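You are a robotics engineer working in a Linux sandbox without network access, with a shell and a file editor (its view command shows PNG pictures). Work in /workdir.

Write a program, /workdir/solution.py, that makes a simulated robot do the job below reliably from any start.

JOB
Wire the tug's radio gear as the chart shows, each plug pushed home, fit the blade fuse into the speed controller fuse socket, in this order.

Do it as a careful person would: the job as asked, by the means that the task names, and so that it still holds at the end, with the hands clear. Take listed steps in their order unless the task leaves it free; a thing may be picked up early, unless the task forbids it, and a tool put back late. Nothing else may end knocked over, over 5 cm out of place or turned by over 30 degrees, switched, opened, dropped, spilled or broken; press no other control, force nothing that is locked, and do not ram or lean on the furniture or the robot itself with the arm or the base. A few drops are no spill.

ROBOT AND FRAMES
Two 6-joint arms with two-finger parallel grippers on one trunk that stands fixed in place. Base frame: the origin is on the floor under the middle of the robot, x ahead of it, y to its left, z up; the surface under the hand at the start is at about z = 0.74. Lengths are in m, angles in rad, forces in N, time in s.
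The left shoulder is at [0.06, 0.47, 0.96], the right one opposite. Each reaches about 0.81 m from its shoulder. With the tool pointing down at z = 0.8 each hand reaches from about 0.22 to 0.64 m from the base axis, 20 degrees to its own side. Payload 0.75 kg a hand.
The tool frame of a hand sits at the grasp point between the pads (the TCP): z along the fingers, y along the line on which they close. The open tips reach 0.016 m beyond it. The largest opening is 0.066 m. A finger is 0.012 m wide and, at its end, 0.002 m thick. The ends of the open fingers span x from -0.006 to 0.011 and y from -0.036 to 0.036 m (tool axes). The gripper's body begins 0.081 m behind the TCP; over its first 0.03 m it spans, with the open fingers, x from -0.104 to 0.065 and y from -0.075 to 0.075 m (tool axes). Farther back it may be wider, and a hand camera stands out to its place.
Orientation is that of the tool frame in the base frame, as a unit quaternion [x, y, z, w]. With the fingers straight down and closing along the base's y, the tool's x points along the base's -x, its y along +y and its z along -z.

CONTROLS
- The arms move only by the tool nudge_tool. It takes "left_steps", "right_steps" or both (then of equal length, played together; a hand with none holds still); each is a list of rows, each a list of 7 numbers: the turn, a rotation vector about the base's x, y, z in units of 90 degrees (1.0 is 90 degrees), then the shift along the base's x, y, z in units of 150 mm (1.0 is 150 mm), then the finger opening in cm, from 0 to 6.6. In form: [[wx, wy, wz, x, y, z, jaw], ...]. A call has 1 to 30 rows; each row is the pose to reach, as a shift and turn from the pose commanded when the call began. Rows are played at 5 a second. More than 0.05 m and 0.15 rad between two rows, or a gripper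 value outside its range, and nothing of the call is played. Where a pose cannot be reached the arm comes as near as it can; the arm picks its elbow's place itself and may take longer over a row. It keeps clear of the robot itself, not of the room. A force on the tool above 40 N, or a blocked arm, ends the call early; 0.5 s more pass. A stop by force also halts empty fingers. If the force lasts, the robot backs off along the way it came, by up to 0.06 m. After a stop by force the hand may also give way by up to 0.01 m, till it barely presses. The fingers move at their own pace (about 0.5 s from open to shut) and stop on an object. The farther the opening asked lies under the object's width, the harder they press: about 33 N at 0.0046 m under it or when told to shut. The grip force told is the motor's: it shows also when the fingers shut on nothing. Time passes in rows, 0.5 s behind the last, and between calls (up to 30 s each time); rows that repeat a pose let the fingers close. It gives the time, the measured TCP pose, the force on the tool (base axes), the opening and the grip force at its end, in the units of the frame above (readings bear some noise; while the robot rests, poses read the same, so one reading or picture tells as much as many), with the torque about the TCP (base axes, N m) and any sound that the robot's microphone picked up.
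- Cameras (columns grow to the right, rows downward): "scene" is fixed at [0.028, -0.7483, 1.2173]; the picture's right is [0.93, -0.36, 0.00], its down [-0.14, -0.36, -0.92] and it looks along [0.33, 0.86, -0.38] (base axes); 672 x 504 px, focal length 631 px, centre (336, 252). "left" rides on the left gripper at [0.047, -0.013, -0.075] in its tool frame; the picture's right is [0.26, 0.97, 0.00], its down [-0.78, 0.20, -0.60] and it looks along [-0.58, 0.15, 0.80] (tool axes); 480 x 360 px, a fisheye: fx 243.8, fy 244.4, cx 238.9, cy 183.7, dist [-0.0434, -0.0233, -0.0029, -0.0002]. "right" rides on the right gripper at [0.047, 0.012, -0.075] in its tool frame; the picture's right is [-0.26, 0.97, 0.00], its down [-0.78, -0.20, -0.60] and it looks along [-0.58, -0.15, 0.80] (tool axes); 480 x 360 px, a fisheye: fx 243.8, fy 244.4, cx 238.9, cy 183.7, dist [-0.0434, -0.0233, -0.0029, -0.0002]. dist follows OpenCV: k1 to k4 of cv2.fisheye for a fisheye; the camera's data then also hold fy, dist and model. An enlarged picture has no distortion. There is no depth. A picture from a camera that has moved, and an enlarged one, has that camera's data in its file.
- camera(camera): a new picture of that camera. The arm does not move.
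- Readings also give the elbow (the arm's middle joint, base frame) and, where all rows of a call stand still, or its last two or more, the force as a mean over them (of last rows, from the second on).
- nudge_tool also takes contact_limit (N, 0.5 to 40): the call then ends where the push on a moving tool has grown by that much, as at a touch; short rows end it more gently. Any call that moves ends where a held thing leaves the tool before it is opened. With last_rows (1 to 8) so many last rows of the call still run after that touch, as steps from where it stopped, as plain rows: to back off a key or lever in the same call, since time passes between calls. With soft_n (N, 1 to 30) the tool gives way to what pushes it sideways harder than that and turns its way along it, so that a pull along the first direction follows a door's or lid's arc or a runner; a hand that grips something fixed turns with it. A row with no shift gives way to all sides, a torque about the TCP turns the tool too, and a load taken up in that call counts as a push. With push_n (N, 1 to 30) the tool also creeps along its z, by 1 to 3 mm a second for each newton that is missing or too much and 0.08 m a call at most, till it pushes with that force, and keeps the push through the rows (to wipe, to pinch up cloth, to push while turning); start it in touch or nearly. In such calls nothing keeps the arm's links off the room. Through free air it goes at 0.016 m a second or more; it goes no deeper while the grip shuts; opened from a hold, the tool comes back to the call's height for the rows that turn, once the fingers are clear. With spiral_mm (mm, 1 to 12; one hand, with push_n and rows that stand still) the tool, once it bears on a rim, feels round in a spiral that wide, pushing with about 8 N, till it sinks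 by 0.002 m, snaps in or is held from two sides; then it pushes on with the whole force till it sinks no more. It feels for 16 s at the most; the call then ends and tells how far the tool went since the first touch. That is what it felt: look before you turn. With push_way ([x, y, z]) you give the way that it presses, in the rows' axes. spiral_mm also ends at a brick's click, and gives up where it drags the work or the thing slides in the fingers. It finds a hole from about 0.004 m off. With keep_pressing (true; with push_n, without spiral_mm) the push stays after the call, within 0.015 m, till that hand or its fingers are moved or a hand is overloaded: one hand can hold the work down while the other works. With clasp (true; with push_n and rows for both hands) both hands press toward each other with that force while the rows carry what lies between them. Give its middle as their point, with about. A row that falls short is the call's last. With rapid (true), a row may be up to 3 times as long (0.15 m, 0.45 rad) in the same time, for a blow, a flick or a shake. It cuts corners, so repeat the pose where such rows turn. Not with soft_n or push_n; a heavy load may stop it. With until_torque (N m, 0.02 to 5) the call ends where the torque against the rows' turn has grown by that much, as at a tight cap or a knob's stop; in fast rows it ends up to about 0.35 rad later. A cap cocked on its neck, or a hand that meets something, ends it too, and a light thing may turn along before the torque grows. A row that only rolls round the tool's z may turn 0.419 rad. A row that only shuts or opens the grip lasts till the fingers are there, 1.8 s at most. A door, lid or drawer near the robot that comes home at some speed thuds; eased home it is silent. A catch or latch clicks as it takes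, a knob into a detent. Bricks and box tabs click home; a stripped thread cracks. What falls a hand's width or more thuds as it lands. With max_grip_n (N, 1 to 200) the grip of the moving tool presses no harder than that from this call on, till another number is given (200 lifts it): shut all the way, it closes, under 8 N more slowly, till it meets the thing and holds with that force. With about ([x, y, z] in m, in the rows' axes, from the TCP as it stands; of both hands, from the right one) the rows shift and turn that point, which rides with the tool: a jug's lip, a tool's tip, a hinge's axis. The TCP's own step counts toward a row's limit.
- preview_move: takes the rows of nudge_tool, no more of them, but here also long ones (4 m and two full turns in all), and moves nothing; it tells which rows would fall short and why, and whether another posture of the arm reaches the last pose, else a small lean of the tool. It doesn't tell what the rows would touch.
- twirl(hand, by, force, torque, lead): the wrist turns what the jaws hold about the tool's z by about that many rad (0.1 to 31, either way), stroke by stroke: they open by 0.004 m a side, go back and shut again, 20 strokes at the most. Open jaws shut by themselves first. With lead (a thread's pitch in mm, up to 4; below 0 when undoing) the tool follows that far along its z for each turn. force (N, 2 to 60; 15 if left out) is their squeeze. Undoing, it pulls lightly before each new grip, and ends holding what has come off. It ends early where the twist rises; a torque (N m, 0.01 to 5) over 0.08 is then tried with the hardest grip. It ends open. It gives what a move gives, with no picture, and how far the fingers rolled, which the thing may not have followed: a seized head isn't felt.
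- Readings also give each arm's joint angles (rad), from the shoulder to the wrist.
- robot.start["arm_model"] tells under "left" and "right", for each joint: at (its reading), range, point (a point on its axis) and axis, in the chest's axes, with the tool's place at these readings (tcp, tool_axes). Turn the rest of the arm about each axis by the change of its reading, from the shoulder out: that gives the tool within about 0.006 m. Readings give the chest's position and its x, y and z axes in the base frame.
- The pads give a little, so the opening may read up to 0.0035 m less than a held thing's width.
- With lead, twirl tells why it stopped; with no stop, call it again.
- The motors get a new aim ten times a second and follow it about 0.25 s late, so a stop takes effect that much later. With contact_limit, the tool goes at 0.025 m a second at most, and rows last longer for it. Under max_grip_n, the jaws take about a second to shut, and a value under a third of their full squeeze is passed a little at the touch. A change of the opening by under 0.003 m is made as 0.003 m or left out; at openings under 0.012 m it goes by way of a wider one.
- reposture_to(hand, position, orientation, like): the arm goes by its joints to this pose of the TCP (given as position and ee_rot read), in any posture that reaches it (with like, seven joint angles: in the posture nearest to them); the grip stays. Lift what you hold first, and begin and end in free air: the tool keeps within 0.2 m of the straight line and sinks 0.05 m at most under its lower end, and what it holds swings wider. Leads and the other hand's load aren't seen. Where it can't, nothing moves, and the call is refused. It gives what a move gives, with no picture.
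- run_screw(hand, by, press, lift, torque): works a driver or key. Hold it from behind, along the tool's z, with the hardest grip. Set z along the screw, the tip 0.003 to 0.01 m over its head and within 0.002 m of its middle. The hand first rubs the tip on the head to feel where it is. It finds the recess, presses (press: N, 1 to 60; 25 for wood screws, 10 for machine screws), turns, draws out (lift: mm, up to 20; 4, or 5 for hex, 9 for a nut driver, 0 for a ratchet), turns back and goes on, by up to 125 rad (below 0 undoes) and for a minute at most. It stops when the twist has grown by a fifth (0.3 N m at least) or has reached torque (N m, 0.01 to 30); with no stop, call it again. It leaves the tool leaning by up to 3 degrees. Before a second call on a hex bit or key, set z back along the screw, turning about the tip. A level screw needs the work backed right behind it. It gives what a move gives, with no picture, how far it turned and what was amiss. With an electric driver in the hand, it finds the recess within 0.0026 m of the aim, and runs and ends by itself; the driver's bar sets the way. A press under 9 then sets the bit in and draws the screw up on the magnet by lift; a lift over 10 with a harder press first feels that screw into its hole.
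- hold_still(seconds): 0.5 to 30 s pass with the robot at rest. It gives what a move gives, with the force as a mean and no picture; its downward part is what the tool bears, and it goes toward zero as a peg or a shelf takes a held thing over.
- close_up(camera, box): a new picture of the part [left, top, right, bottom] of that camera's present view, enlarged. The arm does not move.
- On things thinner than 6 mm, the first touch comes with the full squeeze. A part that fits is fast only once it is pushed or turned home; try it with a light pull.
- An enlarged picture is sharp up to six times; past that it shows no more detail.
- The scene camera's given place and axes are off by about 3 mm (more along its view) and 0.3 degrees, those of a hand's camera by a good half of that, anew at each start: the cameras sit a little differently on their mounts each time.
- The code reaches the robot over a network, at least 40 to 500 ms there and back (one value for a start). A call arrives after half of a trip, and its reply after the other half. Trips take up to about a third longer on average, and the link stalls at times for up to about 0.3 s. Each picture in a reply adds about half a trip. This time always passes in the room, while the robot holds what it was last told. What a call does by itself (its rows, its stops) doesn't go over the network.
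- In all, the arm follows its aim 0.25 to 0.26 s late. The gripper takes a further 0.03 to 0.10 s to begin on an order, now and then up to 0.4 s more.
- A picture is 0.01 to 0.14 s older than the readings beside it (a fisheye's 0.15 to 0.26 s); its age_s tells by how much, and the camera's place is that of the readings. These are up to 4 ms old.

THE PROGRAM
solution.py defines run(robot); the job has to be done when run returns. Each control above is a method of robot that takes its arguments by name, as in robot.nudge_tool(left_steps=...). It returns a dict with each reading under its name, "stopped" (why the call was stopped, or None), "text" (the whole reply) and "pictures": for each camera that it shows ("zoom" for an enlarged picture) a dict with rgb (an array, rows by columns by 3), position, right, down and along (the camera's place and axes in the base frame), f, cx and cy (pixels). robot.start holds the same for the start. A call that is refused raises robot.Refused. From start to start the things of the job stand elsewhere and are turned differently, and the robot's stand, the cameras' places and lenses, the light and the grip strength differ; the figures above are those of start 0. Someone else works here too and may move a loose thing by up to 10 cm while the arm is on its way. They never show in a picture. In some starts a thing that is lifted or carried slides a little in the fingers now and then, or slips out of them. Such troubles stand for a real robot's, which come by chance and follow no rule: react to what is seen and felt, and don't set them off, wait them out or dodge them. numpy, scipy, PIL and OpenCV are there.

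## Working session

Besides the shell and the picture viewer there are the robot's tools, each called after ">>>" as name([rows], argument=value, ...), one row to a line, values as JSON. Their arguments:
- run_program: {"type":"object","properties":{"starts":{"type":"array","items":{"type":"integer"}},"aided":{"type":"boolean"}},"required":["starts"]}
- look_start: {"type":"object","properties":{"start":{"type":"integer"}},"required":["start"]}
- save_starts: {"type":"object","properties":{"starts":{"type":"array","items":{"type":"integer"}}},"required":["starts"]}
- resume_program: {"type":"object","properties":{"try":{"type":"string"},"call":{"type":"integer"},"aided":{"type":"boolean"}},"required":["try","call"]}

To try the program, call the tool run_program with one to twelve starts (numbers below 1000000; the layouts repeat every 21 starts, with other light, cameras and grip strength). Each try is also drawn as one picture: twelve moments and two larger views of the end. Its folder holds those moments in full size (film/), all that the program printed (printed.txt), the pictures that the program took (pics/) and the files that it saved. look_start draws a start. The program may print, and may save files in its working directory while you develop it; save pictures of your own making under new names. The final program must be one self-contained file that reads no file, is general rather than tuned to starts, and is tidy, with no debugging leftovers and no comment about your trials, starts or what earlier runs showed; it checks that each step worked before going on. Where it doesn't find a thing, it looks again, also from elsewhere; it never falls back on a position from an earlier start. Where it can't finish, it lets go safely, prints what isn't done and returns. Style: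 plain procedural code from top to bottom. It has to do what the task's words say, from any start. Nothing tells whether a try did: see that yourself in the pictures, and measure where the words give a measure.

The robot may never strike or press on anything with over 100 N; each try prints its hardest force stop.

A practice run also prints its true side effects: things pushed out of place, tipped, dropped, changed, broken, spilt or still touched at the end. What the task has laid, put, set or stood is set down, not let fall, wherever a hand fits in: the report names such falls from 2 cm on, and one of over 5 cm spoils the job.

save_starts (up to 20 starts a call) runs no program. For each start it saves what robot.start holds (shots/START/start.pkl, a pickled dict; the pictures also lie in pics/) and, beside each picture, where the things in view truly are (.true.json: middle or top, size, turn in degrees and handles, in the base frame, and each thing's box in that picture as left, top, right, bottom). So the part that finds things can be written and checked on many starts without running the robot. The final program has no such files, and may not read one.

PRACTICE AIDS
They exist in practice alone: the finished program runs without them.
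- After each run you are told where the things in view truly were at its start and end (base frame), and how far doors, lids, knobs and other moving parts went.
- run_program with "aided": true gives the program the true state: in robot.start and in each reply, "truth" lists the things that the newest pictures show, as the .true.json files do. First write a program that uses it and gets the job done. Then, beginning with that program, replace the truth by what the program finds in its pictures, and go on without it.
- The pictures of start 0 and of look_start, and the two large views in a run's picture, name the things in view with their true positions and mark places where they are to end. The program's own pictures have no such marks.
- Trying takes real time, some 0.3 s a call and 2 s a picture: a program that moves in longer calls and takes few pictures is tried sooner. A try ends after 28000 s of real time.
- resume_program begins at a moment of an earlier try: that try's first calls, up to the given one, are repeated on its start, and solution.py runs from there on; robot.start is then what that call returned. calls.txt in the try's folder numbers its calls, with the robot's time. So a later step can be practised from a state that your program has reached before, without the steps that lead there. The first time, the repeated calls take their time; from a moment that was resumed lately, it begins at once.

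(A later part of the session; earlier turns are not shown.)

>>> run_program(starts=[1,4,5,7,8,11,12,18], aided=true)

```text
start 1: the program ran to its end; ended at 19 s after 16 calls; force stops 0; side effects: none; picture: runs/017_start1/film.png
truly, at the start (base frame, m): red lead middle [0.418, 0.146, 0.743]; red plug middle [0.369, 0.267, 0.747], turned -160.0 degrees; red plug middle [0.472, 0.026, 0.747], turned 22.0 degrees; yellow lead middle [0.232, 0.087, 0.743]; yellow plug middle [0.214, 0.268, 0.747], turned -1.0 degrees; yellow plug middle [0.251, -0.094, 0.747], turned 2.0 degrees; blue lead middle [0.44, 0.073, 0.744]; blue plug middle [0.395, 0.216, 0.746], turned 26.0 degrees; blue plug middle [0.466, -0.073, 0.746], turned -172.0 degrees; green lead middle [0.428, 0.17, 0.745]; green plug middle [0.439, 0.348, 0.746], turned -3.0 degrees; green plug middle [0.415, -0.009, 0.746], turned 177.0 degrees; blade fuse middle [0.313, 0.34, 0.744], turned -58.0 degrees; propeller nozzle middle [0.315, -0.31, 0.758], turned -90.0 degrees; new propeller middle [0.455, -0.3, 0.757], turned -90.0 degrees
truly, at the end (base frame, m): red lead middle [0.418, 0.146, 0.743]; red plug middle [0.369, 0.267, 0.747], turned -160.0 degrees; red plug middle [0.472, 0.026, 0.747], turned 22.0 degrees; yellow lead middle [0.232, 0.087, 0.743]; yellow plug middle [0.214, 0.268, 0.747], turned -1.0 degrees; yellow plug middle [0.251, -0.094, 0.747], turned 2.0 degrees; blue lead middle [0.44, 0.073, 0.744]; blue plug middle [0.395, 0.216, 0.746], turned 26.0 degrees; blue plug middle [0.466, -0.073, 0.746], turned -172.0 degrees; green lead middle [0.428, 0.17, 0.745]; green plug middle [0.439, 0.348, 0.746], turned -3.0 degrees; green plug middle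 [0.415, -0.009, 0.746], turned 177.0 degrees; blade fuse middle [0.313, 0.34, 0.744], turned -58.0 degrees; propeller nozzle middle [0.315, -0.31, 0.758], turned -90.0 degrees; spinner nut middle [0.285, -0.44, 0.752], turned -90.0 degrees; new propeller middle [0.455, -0.3, 0.757], turned -90.0 degrees

start 4: the program ran to its end; ended at 17 s after 16 calls; force stops 0; side effects: none; picture: runs/017_start4/film.png
truly, at the start (base frame, m): red lead middle [0.364, 0.108, 0.743]; red plug middle [0.371, 0.24, 0.747], turned -6.0 degrees; red plug middle [0.357, -0.023, 0.747], turned -23.0 degrees; yellow lead middle [0.251, 0.1, 0.743]; yellow plug middle [0.267, 0.281, 0.747], turned -12.0 degrees; yellow plug middle [0.235, -0.081, 0.747], turned -9.0 degrees; blue lead middle [0.459, -0.06, 0.743]; blue plug middle [0.47, 0.088, 0.746], turned 176.0 degrees; blue plug middle [0.445, -0.209, 0.746], turned -5.0 degrees; green lead middle [0.413, 0.044, 0.743]; green plug middle [0.432, 0.222, 0.746], turned -7.0 degrees; green plug middle [0.395, -0.134, 0.746], turned 175.0 degrees; blade fuse middle [0.473, -0.015, 0.744], turned 65.0 degrees; propeller nozzle middle [0.315, -0.41, 0.758], turned -90.0 degrees; new propeller middle [0.455, -0.4, 0.757], turned -90.0 degrees
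truly, at the end (base frame, m): red lead middle [0.364, 0.108, 0.743]; red plug middle [0.371, 0.24, 0.747], turned -6.0 degrees; red plug middle [0.357, -0.023, 0.747], turned -23.0 degrees; yellow lead middle [0.251, 0.1, 0.743]; yellow plug middle [0.267, 0.281, 0.747], turned -12.0 degrees; yellow plug middle [0.235, -0.081, 0.747], turned -9.0 degrees; blue lead middle [0.459, -0.06, 0.743]; blue plug middle [0.47, 0.088, 0.746], turned 176.0 degrees; blue plug middle [0.445, -0.209, 0.746], turned -5.0 degrees; green lead middle [0.413, 0.044, 0.743]; green plug middle [0.432, 0.222, 0.746], turned -7.0 degrees; green plug middle [0.395, -0.134, 0.746], turned 175.0 degrees; blade fuse middle [0.473, -0.015, 0.744], turned 65.0 degrees; propeller nozzle middle [0.315, -0.41, 0.758], turned -90.0 degrees; new propeller middle [0.455, -0.4, 0.757], turned -90.0 degrees; spinner nut middle [0.285, -0.54, 0.752], turned -90.0 degrees

start 5: the program ran to its end; ended at 16 s after 16 calls; force stops 0; side effects: none; picture: runs/017_start5/film.png
truly, at the start (base frame, m): red lead middle [0.418, -0.023, 0.744]; red plug middle [0.334, 0.078, 0.747], turned 48.0 degrees; red plug middle [0.476, -0.14, 0.747], turned -160.0 degrees; yellow lead middle [0.327, 0.19, 0.744]; yellow plug middle [0.367, 0.367, 0.747], turned 175.0 degrees; yellow plug middle [0.265, 0.019, 0.747], turned -21.0 degrees; blue lead middle [0.395, 0.047, 0.743]; blue plug middle [0.404, 0.196, 0.746], turned 177.0 degrees; blue plug middle [0.384, -0.101, 0.746], turned -4.0 degrees; green lead middle [0.298, 0.15, 0.743]; green plug middle [0.262, 0.325, 0.746], turned 11.0 degrees; green plug middle [0.333, -0.025, 0.746], turned -169.0 degrees; blade fuse middle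 [0.323, 0.246, 0.744], turned -97.0 degrees; propeller nozzle middle [0.315, -0.36, 0.758], turned -90.0 degrees; new propeller middle [0.455, -0.35, 0.757], turned -90.0 degrees; wiring chart middle [0.747, 0.108, 0.873], turned -89.0 degrees
truly, at the end (base frame, m): red lead middle [0.418, -0.023, 0.744]; red plug middle [0.334, 0.078, 0.747], turned 48.0 degrees; red plug middle [0.476, -0.14, 0.747], turned -160.0 degrees; yellow lead middle [0.327, 0.19, 0.744]; yellow plug middle [0.367, 0.367, 0.747], turned 175.0 degrees; yellow plug middle [0.265, 0.019, 0.747], turned -21.0 degrees; blue lead middle [0.395, 0.047, 0.743]; blue plug middle [0.404, 0.196, 0.746], turned 177.0 degrees; blue plug middle [0.384, -0.101, 0.746], turned -4.0 degrees; green lead middle [0.298, 0.15, 0.743]; green plug middle [0.262, 0.325, 0.746], turned 11.0 degrees; green plug middle [0.333, -0.025, 0.746], turned -169.0 degrees; blade fuse middle [0.323, 0.246, 0.744], turned -97.0 degrees; propeller nozzle middle [0.315, -0.36, 0.758], turned -90.0 degrees; new propeller middle [0.455, -0.35, 0.757], turned -90.0 degrees; spinner nut middle [0.285, -0.49, 0.752], turned -90.0 degrees

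start 7: the program ran to its end; ended at 17 s after 16 calls; force stops 0; side effects: none; picture: runs/017_start7/film.png
truly, at the start (base frame, m): red lead middle [0.357, 0.02, 0.743]; red plug middle [0.377, 0.15, 0.748], turned -8.0 degrees; red plug middle [0.321, -0.106, 0.748], turned 161.0 degrees; yellow lead middle [0.344, -0.117, 0.743]; yellow plug middle [0.342, 0.065, 0.747], turned -179.0 degrees; yellow plug middle [0.344, -0.298, 0.747], turned 0.0 degrees; blue lead middle [0.446, -0.119, 0.743]; blue plug middle [0.434, 0.029, 0.746], turned -175.0 degrees; blue plug middle [0.456, -0.268, 0.746], turned 4.0 degrees; green lead middle [0.416, 0.017, 0.743]; green plug middle [0.436, 0.195, 0.746], turned -7.0 degrees; green plug middle [0.398, -0.161, 0.746], turned 174.0 degrees; blade fuse middle [0.49, 0.273, 0.744], turned -67.0 degrees; propeller nozzle middle [0.315, -0.46, 0.758], turned -90.0 degrees; new propeller middle [0.455, -0.45, 0.757], turned -90.0 degrees; wiring chart middle [0.757, -0.104, 0.873], turned -86.0 degrees
truly, at the end (base frame, m): red lead middle [0.357, 0.02, 0.743]; red plug middle [0.377, 0.15, 0.748], turned -8.0 degrees; red plug middle [0.321, -0.106, 0.748], turned 161.0 degrees; yellow lead middle [0.344, -0.117, 0.743]; yellow plug middle [0.342, 0.065, 0.747], turned -179.0 degrees; yellow plug middle [0.344, -0.298, 0.747], turned 0.0 degrees; blue lead middle [0.446, -0.119, 0.743]; blue plug middle [0.434, 0.029, 0.746], turned -175.0 degrees; blue plug middle [0.456, -0.268, 0.746], turned 4.0 degrees; green lead middle [0.416, 0.017, 0.743]; green plug middle [0.436, 0.195, 0.746], turned -7.0 degrees; green plug middle [0.398, -0.161, 0.746], turned 174.0 degrees; blade fuse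 middle [0.49, 0.273, 0.744], turned -67.0 degrees; propeller nozzle middle [0.315, -0.46, 0.758], turned -90.0 degrees

start 8: the program ran to its end; ended at 17 s after 16 calls; force stops 0; side effects: none; picture: runs/017_start8/film.png
truly, at the start (base frame, m): red lead middle [0.383, -0.09, 0.743]; red plug middle [0.363, 0.038, 0.747], turned -175.0 degrees; red plug middle [0.412, -0.217, 0.747], turned 7.0 degrees; yellow lead middle [0.23, -0.163, 0.743]; yellow plug middle [0.234, 0.018, 0.747], turned -8.0 degrees; yellow plug middle [0.226, -0.345, 0.747], turned -5.0 degrees; blue lead middle [0.438, -0.185, 0.743]; blue plug middle [0.434, -0.036, 0.746], turned -178.0 degrees; blue plug middle [0.44, -0.334, 0.746], turned 1.0 degrees; green lead middle [0.39, -0.026, 0.744]; green plug middle [0.403, 0.151, 0.746], turned -169.0 degrees; green plug middle [0.355, -0.202, 0.746], turned -7.0 degrees; blade fuse middle [0.263, 0.15, 0.744], turned 66.0 degrees; new propeller middle [0.455, -0.5, 0.757], turned -90.0 degrees; propeller nozzle middle [0.315, -0.51, 0.758], turned -90.0 degrees; wiring chart middle [0.731, -0.128, 0.873], turned -89.0 degrees
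truly, at the end (base frame, m): red lead middle [0.383, -0.09, 0.743]; red plug middle [0.363, 0.038, 0.747], turned -175.0 degrees; red plug middle [0.412, -0.217, 0.747], turned 7.0 degrees; yellow lead middle [0.23, -0.163, 0.743]; yellow plug middle [0.234, 0.018, 0.747], turned -8.0 degrees; yellow plug middle [0.226, -0.345, 0.747], turned -5.0 degrees; blue lead middle [0.438, -0.185, 0.743]; blue plug middle [0.434, -0.036, 0.746], turned -178.0 degrees; blue plug middle [0.44, -0.334, 0.746], turned 1.0 degrees; green lead middle [0.39, -0.026, 0.744]; green plug middle [0.403, 0.151, 0.746], turned -169.0 degrees; green plug middle [0.355, -0.202, 0.746], turned -7.0 degrees; blade fuse middle [0.263, 0.15, 0.744], turned 66.0 degrees; speed controller fuse socket middle [0.555, -0.065, 0.802], turned 90.0 degrees; propeller nozzle middle [0.315, -0.51, 0.758], turned -90.0 degrees

start 11: the program ran to its end; ended at 19 s after 16 calls; force stops 0; side effects: none; picture: runs/017_start11/film.png
truly, at the start (base frame, m): red lead middle [0.357, 0.02, 0.743]; red plug middle [0.365, 0.151, 0.747], turned -7.0 degrees; red plug middle [0.349, -0.112, 0.747], turned -20.0 degrees; yellow lead middle [0.319, -0.099, 0.743]; yellow plug middle [0.268, 0.076, 0.747], turned 15.0 degrees; yellow plug middle [0.39, -0.266, 0.747], turned -150.0 degrees; blue lead middle [0.467, -0.19, 0.743]; blue plug middle [0.447, -0.042, 0.746], turned -172.0 degrees; blue plug middle [0.485, -0.338, 0.746], turned 7.0 degrees; green lead middle [0.347, -0.221, 0.744]; green plug middle [0.341, -0.046, 0.747], turned -9.0 degrees; green plug middle [0.387, -0.394, 0.746], turned -165.0 degrees; blade fuse middle [0.444, 0.044, 0.744], turned -113.0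 degrees; wiring chart middle [0.73, 0.01, 0.873], turned -92.0 degrees; propeller nozzle middle [0.315, -0.46, 0.758], turned -90.0 degrees; new propeller middle [0.455, -0.45, 0.757], turned -90.0 degrees
truly, at the end (base frame, m): red lead middle [0.357, 0.02, 0.743]; red plug middle [0.365, 0.151, 0.747], turned -7.0 degrees; red plug middle [0.349, -0.112, 0.747], turned -20.0 degrees; yellow lead middle [0.319, -0.099, 0.743]; yellow plug middle [0.268, 0.076, 0.747], turned 15.0 degrees; yellow plug middle [0.39, -0.266, 0.747], turned -150.0 degrees; blue lead middle [0.467, -0.19, 0.743]; blue plug middle [0.447, -0.042, 0.746], turned -172.0 degrees; blue plug middle [0.485, -0.338, 0.746], turned 7.0 degrees; green lead middle [0.347, -0.221, 0.744]; green plug middle [0.341, -0.046, 0.747], turned -9.0 degrees; green plug middle [0.387, -0.394, 0.746], turned -165.0 degrees; blade fuse middle [0.444, 0.044, 0.744], turned -113.0 degrees; propeller nozzle middle [0.315, -0.46, 0.758], turned -90.0 degrees; new propeller middle [0.455, -0.45, 0.757], turned -90.0 degrees

start 12: the program ran to its end; ended at 18 s after 16 calls; force stops 0; side effects: none; picture: runs/017_start12/film.png
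truly, at the start (base frame, m): red lead middle [0.419, 0.142, 0.743]; red plug middle [0.367, 0.264, 0.747], turned 20.0 degrees; red plug middle [0.47, 0.021, 0.747], turned -52.0 degrees; yellow lead middle [0.226, 0.16, 0.743]; yellow plug middle [0.227, 0.341, 0.747], turned -7.0 degrees; yellow plug middle [0.226, -0.022, 0.747], turned -4.0 degrees; blue lead middle [0.422, -0.116, 0.743]; blue plug middle [0.427, 0.033, 0.746], turned 178.0 degrees; blue plug middle [0.416, -0.265, 0.746], turned -3.0 degrees; green lead middle [0.353, 0.07, 0.743]; green plug middle [0.321, 0.246, 0.746], turned 10.0 degrees; green plug middle [0.387, -0.106, 0.746], turned -169.0 degrees; blade fuse middle [0.41, 0.168, 0.747], turned -165.0 degrees; propeller nozzle middle [0.315, -0.41, 0.758], turned -90.0 degrees; new propeller middle [0.455, -0.4, 0.757], turned -90.0 degrees; wiring chart middle [0.736, -0.003, 0.873], turned -94.0 degrees
truly, at the end (base frame, m): red lead middle [0.419, 0.142, 0.743]; red plug middle [0.367, 0.264, 0.747], turned 20.0 degrees; red plug middle [0.47, 0.021, 0.747], turned -52.0 degrees; yellow lead middle [0.226, 0.16, 0.743]; yellow plug middle [0.227, 0.341, 0.747], turned -7.0 degrees; yellow plug middle [0.226, -0.022, 0.747], turned -4.0 degrees; blue lead middle [0.422, -0.116, 0.743]; blue plug middle [0.427, 0.033, 0.746], turned 178.0 degrees; blue plug middle [0.416, -0.265, 0.746], turned -3.0 degrees; green lead middle [0.353, 0.07, 0.743]; green plug middle [0.321, 0.246, 0.746], turned 10.0 degrees; green plug middle [0.387, -0.106, 0.746], turned -169.0 degrees; blade fuse middle [0.41, 0.168, 0.747], turned -165.0 degrees; propeller nozzle middle [0.315, -0.41, 0.758], turned -90.0 degrees; new propeller middle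 [0.455, -0.4, 0.757], turned -90.0 degrees; spinner nut middle [0.285, -0.54, 0.752], turned -90.0 degrees

start 18: the program ran to its end; ended at 16 s after 16 calls; force stops 0; side effects: none; picture: runs/017_start18/film.png
truly, at the start (base frame, m): red lead middle [0.316, 0.046, 0.746]; red plug middle [0.365, 0.164, 0.748], turned 170.0 degrees; red plug middle [0.217, -0.03, 0.747], turned -66.0 degrees; yellow lead middle [0.315, 0.101, 0.743]; yellow plug middle [0.362, 0.277, 0.747], turned 166.0 degrees; yellow plug middle [0.258, -0.071, 0.747], turned -23.0 degrees; blue lead middle [0.399, -0.042, 0.743]; blue plug middle [0.411, 0.107, 0.746], turned -13.0 degrees; blue plug middle [0.386, -0.19, 0.746], turned -11.0 degrees; green lead middle [0.336, -0.125, 0.743]; green plug middle [0.281, 0.045, 0.747], turned 17.0 degrees; green plug middle [0.392, -0.295, 0.746], turned -161.0 degrees; blade fuse middle [0.465, 0.113, 0.744], turned -145.0 degrees; propeller nozzle middle [0.315, -0.41, 0.758], turned -90.0 degrees; new propeller middle [0.455, -0.4, 0.757], turned -90.0 degrees
truly, at the end (base frame, m): red lead middle [0.316, 0.046, 0.746]; red plug middle [0.365, 0.164, 0.748], turned 170.0 degrees; red plug middle [0.217, -0.03, 0.747], turned -66.0 degrees; yellow lead middle [0.315, 0.101, 0.743]; yellow plug middle [0.362, 0.277, 0.747], turned 166.0 degrees; yellow plug middle [0.258, -0.071, 0.747], turned -23.0 degrees; blue lead middle [0.399, -0.042, 0.743]; blue plug middle [0.411, 0.107, 0.746], turned -13.0 degrees; blue plug middle [0.386, -0.19, 0.746], turned -11.0 degrees; green lead middle [0.336, -0.125, 0.743]; green plug middle [0.281, 0.045, 0.747], turned 17.0 degrees; green plug middle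 [0.392, -0.295, 0.746], turned -161.0 degrees; blade fuse middle [0.465, 0.113, 0.744], turned -145.0 degrees; propeller nozzle middle [0.315, -0.41, 0.758], turned -90.0 degrees; new propeller middle [0.455, -0.4, 0.757], turned -90.0 degrees
```

```bash
cd /workdir; ./last 8
```

```text
runs/017_start1
real 20 s
runs/017_start11
real 17 s
runs/017_start12
real 19 s
runs/017_start18
real 16 s
runs/017_start4
real 16 s
runs/017_start5
real 17 s
runs/017_start7
real 18 s
runs/017_start8
real 15 s
```

```bash
cd /workdir; ls; ls runs | tail -30; wc -l src/*.py *.py; cat src/a_base.py
```

```text
build.sh
dev.py
geo1.py
geo2.py
geo3.py
geo4.py
geo5.py
last
mk
mont.py
pics
py
runs
shots
solution.py
src
start0
t1.py
t2.py
t3.py
t4.py
t5.py
tmp
x1.py
x2.py
x3.py
x4.py
xcommon.py
xlib.py
xlog.py
xres.py
003_start0
004_start0
004_start10
004_start3
004_start8
005_start1
006_start0
007_start0
008_start0
009_start0
010_start0
011_start0
012_start0
013_start0
014_start0
015_start0
016_start0
017_start1
017_start11
017_start12
017_start18
017_start4
017_start5
017_start7
017_start8
  113 src/a_base.py
  143 src/b_board.py
  150 src/c_arm.py
   11 dev.py
   35 geo1.py
   33 geo2.py
   35 geo3.py
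   28 geo4.py
   38 geo5.py
   13 mont.py
  467 solution.py
   13 t1.py
   22 t2.py
   14 t3.py
   13 t4.py
   16 t5.py
   27 x1.py
   41 x2.py
   15 x3.py
   12 x4.py
   19 xcommon.py
   44 xlib.py
   30 xlog.py
   16 xres.py
 1348 total
import itertools

import cv2
import numpy as np
from PIL import Image, ImageDraw, ImageFont
from scipy.optimize import least_squares
from scipy.spatial.transform import Rotation

MM = 0.001
DEG = np.pi / 180
HANDS = ("left", "right")
X, Y, Z = np.eye(3)


# ---------------------------------------------------------------- geometry

def unit(v):
    v = np.asarray(v, float)
    return v / np.linalg.norm(v, axis=-1, keepdims=True)


def turn(vector):
    return Rotation.from_rotvec(np.array(vector, float)).as_matrix()


def turn_vector(matrix):
    return Rotation.from_matrix(matrix[:3, :3]).as_rotvec()


def pose(rotation=np.eye(3), position=(0, 0, 0)):
    result = np.eye(4)
    result[:3, :3], result[:3, 3] = rotation, position
    return result


def inverse(frame):
    return pose(frame[:3, :3].T, -frame[:3, :3].T @ frame[:3, 3])


def place(frame, points):
    return np.asarray(points, float) @ frame[:3, :3].T + frame[:3, 3]


def shifted(frame, shift):
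    return pose(frame[:3, :3], frame[:3, 3] + shift)


def varied(frame, change):
    """The frame turned about its own origin by change[:3] and shifted by change[3:]."""
    return pose(turn(change[:3]) @ frame[:3, :3], frame[:3, 3] + change[3:6])


def wrap(angle):
    return (angle + np.pi) % (2 * np.pi) - np.pi


# ---------------------------------------------------------------- cameras

def camera_pose(view):
    axes = np.array([view["right"], view["down"], view["along"]], float).T
    return pose(Rotation.from_matrix(axes).as_matrix(), view["position"])


def fisheye_radius(view, angle):
    return angle * np.polyval(list(view["dist"])[::-1] + [1], angle ** 2)


def pixels(view, points):
    """Where points given in the camera's frame show in the picture."""
    x, y, z = np.moveaxis(np.asarray(points, float), -1, 0)
    if view.get("model") == "fisheye":
        radius = np.hypot(x, y) + 1e-12
        scale = fisheye_radius(view, np.minimum(np.arctan2(radius, z), 1.35)) / radius
    else:
        scale = 1 / np.maximum(z, 1e-4)
    return np.stack([view["f"] * scale * x + view["cx"],
                     view.get("fy", view["f"]) * scale * y + view["cy"]], -1)


def rays(view, spots):
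    """Unit sight lines, in the camera's frame, through pixels."""
    spots = np.asarray(spots, float)
    x = (spots[..., 0] - view["cx"]) / view["f"]
    y = (spots[..., 1] - view["cy"]) / view.get("fy", view["f"])
    if view.get("model") != "fisheye":
        return unit(np.stack([x, y, np.ones_like(x)], -1))
    radius = np.hypot(x, y) + 1e-12
    angles = np.linspace(0, 1.35, 400)
    angle = np.interp(radius, fisheye_radius(view, angles), angles)
    return np.stack([np.sin(angle) * x / radius, np.sin(angle) * y / radius, np.cos(angle)], -1)


def in_picture(view, spots, margin=2):
    height, width = view["rgb"].shape[:2]
    inside = ((spots[..., 0] >= margin) & (spots[..., 0] < width - margin)
              & (spots[..., 1] >= margin) & (spots[..., 1] < height - margin))
    if view.get("model") == "fisheye":
        inside &= np.hypot(spots[..., 0] - view["cx"], spots[..., 1] - view["cy"]) < 0.95 * view["f"]
    return inside


def sample(image, spots):
    spots = np.asarray(spots, np.float32)
    return cv2.remap(image, spots[..., 0], spots[..., 1], cv2.INTER_LINEAR, borderMode=cv2.BORDER_REPLICATE)


def meet_plane(origin, directions, point, normal):
    return origin + directions * (np.dot(point - origin, normal) / (directions @ normal))[..., None]


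def peak_offset(before, top, after):
    bend = before - 2 * top + after
    return np.where(bend < -1e-9, np.clip(0.5 * (before - after) / np.minimum(bend, -1e-9), -0.5, 0.5), 0)
```

```bash
cd /workdir; cat src/b_board.py; cat src/c_arm.py
```

```text
# ---------------------------------------------------------------- the gear
# Board frame: the origin is on the table under the middle of the units' front
# faces, x points into the faces, y to the left, z up.

SOCKET_Z, TOP_Z = 0.042, 0.070
SOCKETS = {"motor IN": 0.245, "battery OUT": 0.180, "BATT": 0.113, "MOTOR": 0.068, "SIGNAL": 0.023,
           "CH1": -0.058, "CH2": -0.103, "CH3": -0.148, "servo IN": -0.235}
CHART = {"red": ("battery OUT", "BATT"), "yellow": ("motor IN", "MOTOR"),
         "blue": ("SIGNAL", "CH2"), "green": ("CH1", "servo IN")}
FUSE_SOCKET = np.array([0.040, 0.035, TOP_Z])

# Lettering in mm: text, y of its middle, width, height.
FRONT_WORDS = [("IN", 245, 13.6, 10.9), ("OUT", 179.7, 32, 10.8), ("BATT", 111.9, 38.3, 10.7),
               ("MOTOR", 68.4, 37.6, 7.6), ("SIGNAL", 23, 38.2, 7.5), ("CH1", -57, 27, 11),
               ("CH2", -103, 29.1, 10.9), ("CH3", -147.9, 29.2, 10.9), ("IN", -235, 13.6, 10.9)]
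TOP_WORDS = [("MOTOR", 245.5, 38.1, 7.6), ("7.2 V", 180.1, 32.9, 10), ("SPEED", 106.8, 36.4, 7.7),
             ("CONTROLLER", 49, 73.9, 7.7), ("RECEIVER", -103.2, 69.1, 10), ("SERVO", -234.9, 39.4, 8.3)]
FINE = 0.125


def canvas(width, height):
    """Coordinates in mm, to the right and downward, of a finely drawn patch."""
    axes = [(np.arange(n) - (n - 1) / 2) * FINE for n in (8 * int(round(s / FINE / 8)) for s in (width, height))]
    return np.meshgrid(*axes)


def lettering(text, u, v, width, height):
    sheet = Image.new("L", (1000, 200))
    ImageDraw.Draw(sheet).text((20, 20), text, fill=255, font=ImageFont.load_default(size=100), stroke_width=3)
    ink = np.pad(np.asarray(sheet.crop(sheet.getbbox()), np.float32) / 255, 1)
    rows, columns = ink.shape
    return sample(ink, np.stack([u / width * (columns - 2) + (columns - 1) / 2,
                                 v / height * (rows - 2) + (rows - 1) / 2], -1))


def board_marks():
    """The white marks on the gear: name, middle, the way down in the patch, the patch."""
    marks = []
    for name, y in SOCKETS.items():
        radius = np.hypot(*canvas(19, 19))
        marks.append((name, (0, y, SOCKET_Z), -Z, (radius < 7.2) & (radius > (3.5 if y > 0.05 else 2.5))))
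    for words, x, z, down in ((FRONT_WORDS, 0, 0.060, -Z), (TOP_WORDS, 0.009, TOP_Z, -X)):
        for text, y, width, height in words:
            patch = lettering(text, *canvas(width + 2, height + 4), width, height)
            marks.append(("word " + text, (x, y * MM, z), down, patch))
    u, v = canvas(45, 27)
    v = v - 1
    label = (abs(u) < 20.1) & (v < 9.4) & ~((abs(abs(u) - 8) < 4.7) & (abs(v) < 1.25))
    marks.append(("fuse label", FUSE_SOCKET + MM * X, -X, label * (1 - lettering("FUSE", u, v + 11.5, 23, 6))))
    return [(name, np.array(middle), down, patch.astype(np.float32)) for name, middle, down, patch in marks]


MARKS = board_marks()


def match_mark(view, white, camera, mark, reach, step):
    """The best matches of a mark within reach of its expected place: (score, sight line)."""
    _, middle, down, patch = mark
    to_camera = inverse(camera)
    sight = middle - camera[:3, 3]
    facing = np.dot(unit(sight), np.cross(-Y, down))
    if facing < 0.2 or not in_picture(view, pixels(view, place(to_camera, middle)), 0):
        return []
    pixel = np.linalg.norm(sight) / view["f"] / step
    patch = cv2.resize(patch, None, fx=FINE * MM / step, fy=FINE * MM / step, interpolation=cv2.INTER_AREA)
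    patch = cv2.GaussianBlur(patch, (0, 0), sigmaX=max(0.5, 0.6 * pixel), sigmaY=max(0.5, 0.6 * pixel / facing))
    extra = np.ceil(np.array([reach / max(facing, 0.5), reach]) / step).astype(int) + 1
    v, u = [(np.arange(n) - (n - 1) / 2) * step for n in patch.shape + 2 * extra]
    grid = middle + u[None, :, None] * -Y + v[:, None, None] * down
    seen = sample(white, pixels(view, place(to_camera, grid)))
    scores = cv2.matchTemplate(seen, patch, cv2.TM_CCOEFF_NORMED)
    tops = (scores == cv2.dilate(scores, np.ones((5, 5)))) & (scores > 0.62)
    found = []
    for row, column in np.argwhere(tops[1:-1, 1:-1]) + 1:
        dv = row - extra[0] + peak_offset(*scores[row - 1:row + 2, column])
        du = column - extra[1] + peak_offset(*scores[row, column - 1:column + 2])
        found.append((scores[row, column], unit(place(to_camera, middle + step * (du * -Y + dv * down)))))
    return sorted(found, key=lambda match: -match[0])[:3]


def whiteness(view, camera, step):
    blur = 0.4 * step * view["f"] / max(np.hypot(camera[0, 3], camera[2, 3] - SOCKET_Z), 0.05)
    return cv2.GaussianBlur(view["rgb"].min(2).astype(np.float32), (0, 0), max(blur, 0.3))


def fit_camera(prior, doubt, points, sights, errors, start=None):
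    """The camera pose that sees the points along the sight lines, held near a prior pose."""
    def misfit(change):
        seen = unit(place(inverse(varied(prior, change)), points))
        return np.r_[((seen - sights) / errors[:, None]).ravel(), 0.5 * change / np.repeat(doubt, 3)]

    first = np.zeros(6) if start is None else np.r_[turn_vector(start @ inverse(prior)), start[:3, 3] - prior[:3, 3]]
    fit = least_squares(misfit, first, loss="soft_l1", x_scale=np.repeat([0.01, 0.002], 3))
    return varied(prior, fit.x), np.linalg.norm(fit.fun[:-6].reshape(-1, 3), axis=1)


def search_board(view, prior, doubt):
    """A rough camera pose in the board frame, from the marks that agree with each other."""
    white = whiteness(view, prior, MM)
    index, scores, sights = [], [], []
    for i, mark in enumerate(MARKS):
        reach = min(0.06, 2 * (doubt[0] * np.linalg.norm(mark[1] - prior[:3, 3]) + doubt[1]))
        for score, sight in match_mark(view, white, prior, mark, reach, MM):
            index.append(i), scores.append(score), sights.append(sight)
    if len(set(index)) < 3:
        return None
    index, scores, sights = np.array(index), np.array(scores), np.array(sights)
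    points = np.array([MARKS[i][1] for i in index])
    ranges = np.linalg.norm(points - prior[:3, 3], axis=1)
    expected = unit(place(inverse(prior), points))
    best, chosen = 0, []
    for a, b in itertools.combinations(np.argsort(-scores)[:25], 2):
        if index[a] == index[b]:
            continue
        swing = Rotation.align_vectors(sights[[a, b]], expected[[a, b]])[0]
        misses = np.linalg.norm(swing.apply(expected) - sights, axis=1) * ranges
        votes = (scores - 0.5) * np.exp(-(misses / 0.005) ** 2)
        agreeing = [max(np.flatnonzero(index == i), key=votes.__getitem__) for i in set(index[misses < 0.007])]
        if votes[agreeing].sum() > best:
            best, chosen = votes[agreeing].sum(), agreeing
    if len(chosen) < 3:
        return None
    return fit_camera(prior, doubt, points[chosen], sights[chosen], MM / ranges[chosen])[0]


def refine_board(view, prior, doubt, start, reach=0.005):
    """The camera pose in the board frame, and the sight lines of the marks that fit it."""
    camera, sighted = start, {}
    white = whiteness(view, start, 0.5 * MM)
    for radius in (reach, 0.002):
        found = [(mark, match) for mark in MARKS for match in match_mark(view, white, camera, mark, radius, 0.5 * MM)[:1]
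                 if match[0] > 0.72]
        if not found:
            return None, {}
        points = np.array([mark[1] for mark, _ in found])
        sights = np.array([match[1] for _, match in found])
        errors = np.array([(0.15 / view["f"] + 0.1 * MM / np.linalg.norm(mark[1] - camera[:3, 3]))
                           * (1 + 12 * max(0, 0.9 - match[0])) for mark, match in found])
        camera, misses = fit_camera(prior, doubt, points, sights, errors, camera)
        sighted = {(mark[0], mark[1][1]): (miss, match[0]) for (mark, match), miss in zip(found, misses) if miss < 4}
    return camera, sighted


# ---------------------------------------------------------------- the arms
# Each joint rests within a dead band of its aim. Rows lead the joints by half
# of that band, and a move ends with the aim back in the band's middle.

TOOL_ON_WRIST = np.array([[0, 0, 1], [0, 1, 0], [-1, 0, 0]], float)
DEAD_BAND = np.array([3.0, 19.5, 10.5, 2.5, 5.5, 3.5]) * 0.001
JOINTS = [0, 1, 3, 4, 5, 6]


def make_arm(start, hand):
    model = start["arm_model"][hand]
    shoulder, elbow, wrist = np.array(model["point"])[[1, 3, 5]]
    arm = {"hand": hand, "side": -1 if hand == "left" else 1,
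           "shoulder": shoulder + start["chest position"], "limits": np.array(model["range"])[JOINTS],
           "lengths": np.linalg.norm([elbow - shoulder, wrist - elbow, model["tcp"] - wrist], axis=1),
           "bend": np.arctan2(np.hypot(*(elbow - shoulder)[:2]), (elbow - shoulder)[2]) - model["at"][1],
           "band": DEAD_BAND.copy(), "lead": np.zeros(6), "way": np.zeros(6),
           "jaw": min(start[hand + "_opening"], 0.066)}
    take_readings(arm, start)
    return arm


def take_readings(arm, reply):
    hand = arm["hand"]
    arm["tool"] = pose(Rotation.from_quat(reply[hand + "_ee_rot"]).as_matrix(), reply[hand + "_position"])
    arm["opening"] = reply[hand + "_opening"]
    read = np.array(reply[hand + "_joint angles"])[JOINTS]
    solved = joints_for(arm, arm["tool"], margin=-0.1)
    arm["joints"] = solved if solved is not None and abs(solved - read).max() < 0.01 else read


def tool_for(arm, joints):
    side, (upper, fore, hand) = arm["side"], arm["lengths"]
    base = turn(Z * side * joints[0])
    forearm = base @ turn(Y * (joints[1] + joints[2] - np.pi / 2))
    tool = forearm @ turn(X * side * joints[3]) @ turn(Y * joints[4]) @ turn(X * side * joints[5]) @ TOOL_ON_WRIST
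    return pose(tool, arm["shoulder"] + base @ turn(Y * (joints[1] + arm["bend"])) @ Z * upper
                + forearm[:, 0] * fore + tool[:, 2] * hand)


def joints_for(arm, tool, margin=0.06):
    """The elbow-up joint angles for a tool pose, or None if it is out of reach."""
    side, (upper, fore, hand) = arm["side"], arm["lengths"]
    wrist = tool[:3, 3] - hand * tool[:3, 2] - arm["shoulder"]
    span = np.linalg.norm(wrist)
    if not 0.1 < span < upper + fore - 1e-4:
        return None
    bearing = np.arctan2(wrist[1], wrist[0])
    slope = np.arccos(wrist[2] / span) - np.arccos((span ** 2 + upper ** 2 - fore ** 2) / (2 * span * upper))
    fold = np.arccos((span ** 2 - upper ** 2 - fore ** 2) / (2 * upper * fore))
    rest = (turn(Z * bearing) @ turn(Y * (slope + fold - np.pi / 2))).T @ tool[:3, :3] @ TOOL_ON_WRIST.T
    joints = np.array([side * bearing, slope - arm["bend"], fold + arm["bend"],
                       side * np.arctan2(rest[1, 0], -rest[2, 0]), np.arccos(np.clip(rest[0, 0], -1, 1)),
                       side * np.arctan2(rest[0, 1], rest[0, 2])])
    if (joints < arm["limits"][:, 0] + margin).any() or (joints > arm["limits"][:, 1] - margin).any():
        return None
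    return joints


def line_to(arm, goal, step=0.025, start=None):
    """Joint angles along a straight line of the TCP to the goal, or None if a part is out of reach."""
    first = arm["joints"] if start is None else start
    last = joints_for(arm, goal, margin=0.01)
    if last is None:
        return None
    here = tool_for(arm, first)
    count = int(np.ceil(max(np.linalg.norm(goal[:3, 3] - here[:3, 3]) / step, abs(last - first).max() / (4.5 * step), 1)))
    swing = turn_vector(goal @ inverse(here))
    small = np.linalg.norm(swing) < 0.5 and abs(last - first).max() < 1.5
    path = []
    for share in np.arange(1, count + 1) / count:
        blend = first + share * (last - first)
        rotation = turn(share * swing) @ here[:3, :3] if small else tool_for(arm, blend)[:3, :3]
        joints = joints_for(arm, pose(rotation, here[:3, 3] + share * (goal[:3, 3] - here[:3, 3])), margin=0)
        path.append(joints if joints is not None and abs(joints - blend).max() < 1 else blend)
    return path


def play(robot, arm, aims, **options):
    """Send joint aims as rows of poses, in as many calls as they need."""
    origin = tool_for(arm, arm["joints"] + arm["lead"])
    poses, last = [], origin
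    for aim in aims:
        goal = tool_for(arm, aim)
        change = np.r_[turn_vector(goal @ inverse(last)), goal[:3, 3] - last[:3, 3]]
        count = int(max(np.linalg.norm(change[:3]) / 0.145, np.linalg.norm(change[3:]) / 0.048)) + 1
        poses += [varied(last, change * (k + 1) / count) for k in range(count)]
        last = goal
    for first in range(0, len(poses), 20):
        part = poses[first:] if len(poses) - first <= 20 else poses[first:first + 20]
        rows = [[*(turn_vector(p @ inverse(origin)) / (np.pi / 2)), *((p[:3, 3] - origin[:3, 3]) / 0.15),
                 100 * arm["jaw"]] for p in part]
        reply = robot.nudge_tool(**{arm["hand"] + "_steps": np.array(rows).tolist()}, **options)
        origin = part[-1]
        if reply["stopped"]:
            break
    take_readings(arm, reply)
    return reply


def follow(robot, arm, path, learn=True, **options):
    """Move along a path of joint angles and come to rest at its end."""
    before = arm["joints"]
    aims, lead, last = [], arm["lead"], before
    for joints in path:
        way = np.sign(joints - last) * (abs(joints - last) > 0.0003)
        wanted = np.where(way != 0, way * arm["band"], lead)
        if not aims and abs(wanted - lead).max() > 0.004:
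            aims.append(last + wanted)
        aims.append(joints + wanted)
        lead, last = wanted, joints
    reply = play(robot, arm, aims + [aims[-1]] * 3 + [last], **options)
    arm["lead"] = np.zeros(6)
    if reply["stopped"]:
        arm["way"] = np.zeros(6)
        return reply
    short = way * (last - arm["joints"])
    if learn and abs(last - before).max() < 0.1:
        reversed_ = way * arm["way"] < 0
        arm["band"] = np.clip(arm["band"] + 0.4 * short * reversed_, 0.5 * DEAD_BAND, 1.7 * DEAD_BAND)
    stuck = (way != 0) & (abs(arm["joints"] - before) < 0.0003) & (abs(last - before) < 0.02)
    arm["way"] = np.where(way != 0, way, arm["way"])
    return reply


def move_to(robot, arm, goal, step=0.025, **options):
    path = line_to(arm, goal, step)
    if path is None:
        raise RuntimeError("a pose is out of the " + arm["hand"] + " arm's reach")
    return follow(robot, arm, path, **options)


def settle_at(robot, arm, goal, within=0.7 * MM, step=0.025):
    for _ in range(4):
        reply = move_to(robot, arm, goal, step)
        if reply["stopped"] or np.linalg.norm(goal[:3, 3] - arm["tool"][:3, 3]) < within:
            break
    return reply


def set_jaw(robot, arm, opening, **options):
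    arm["jaw"] = opening
    return play(robot, arm, [arm["joints"] + arm["lead"]] * 3, **options)


def hand_axes(heading, pitch=0.0, roll=0.0):
    """Tool axes with the hand camera looking along a heading, the fingers pitched toward it."""
    return turn(Z * heading) @ turn(X * roll) @ turn(-Y * pitch) @ np.diag([-1.0, 1.0, -1.0])
```

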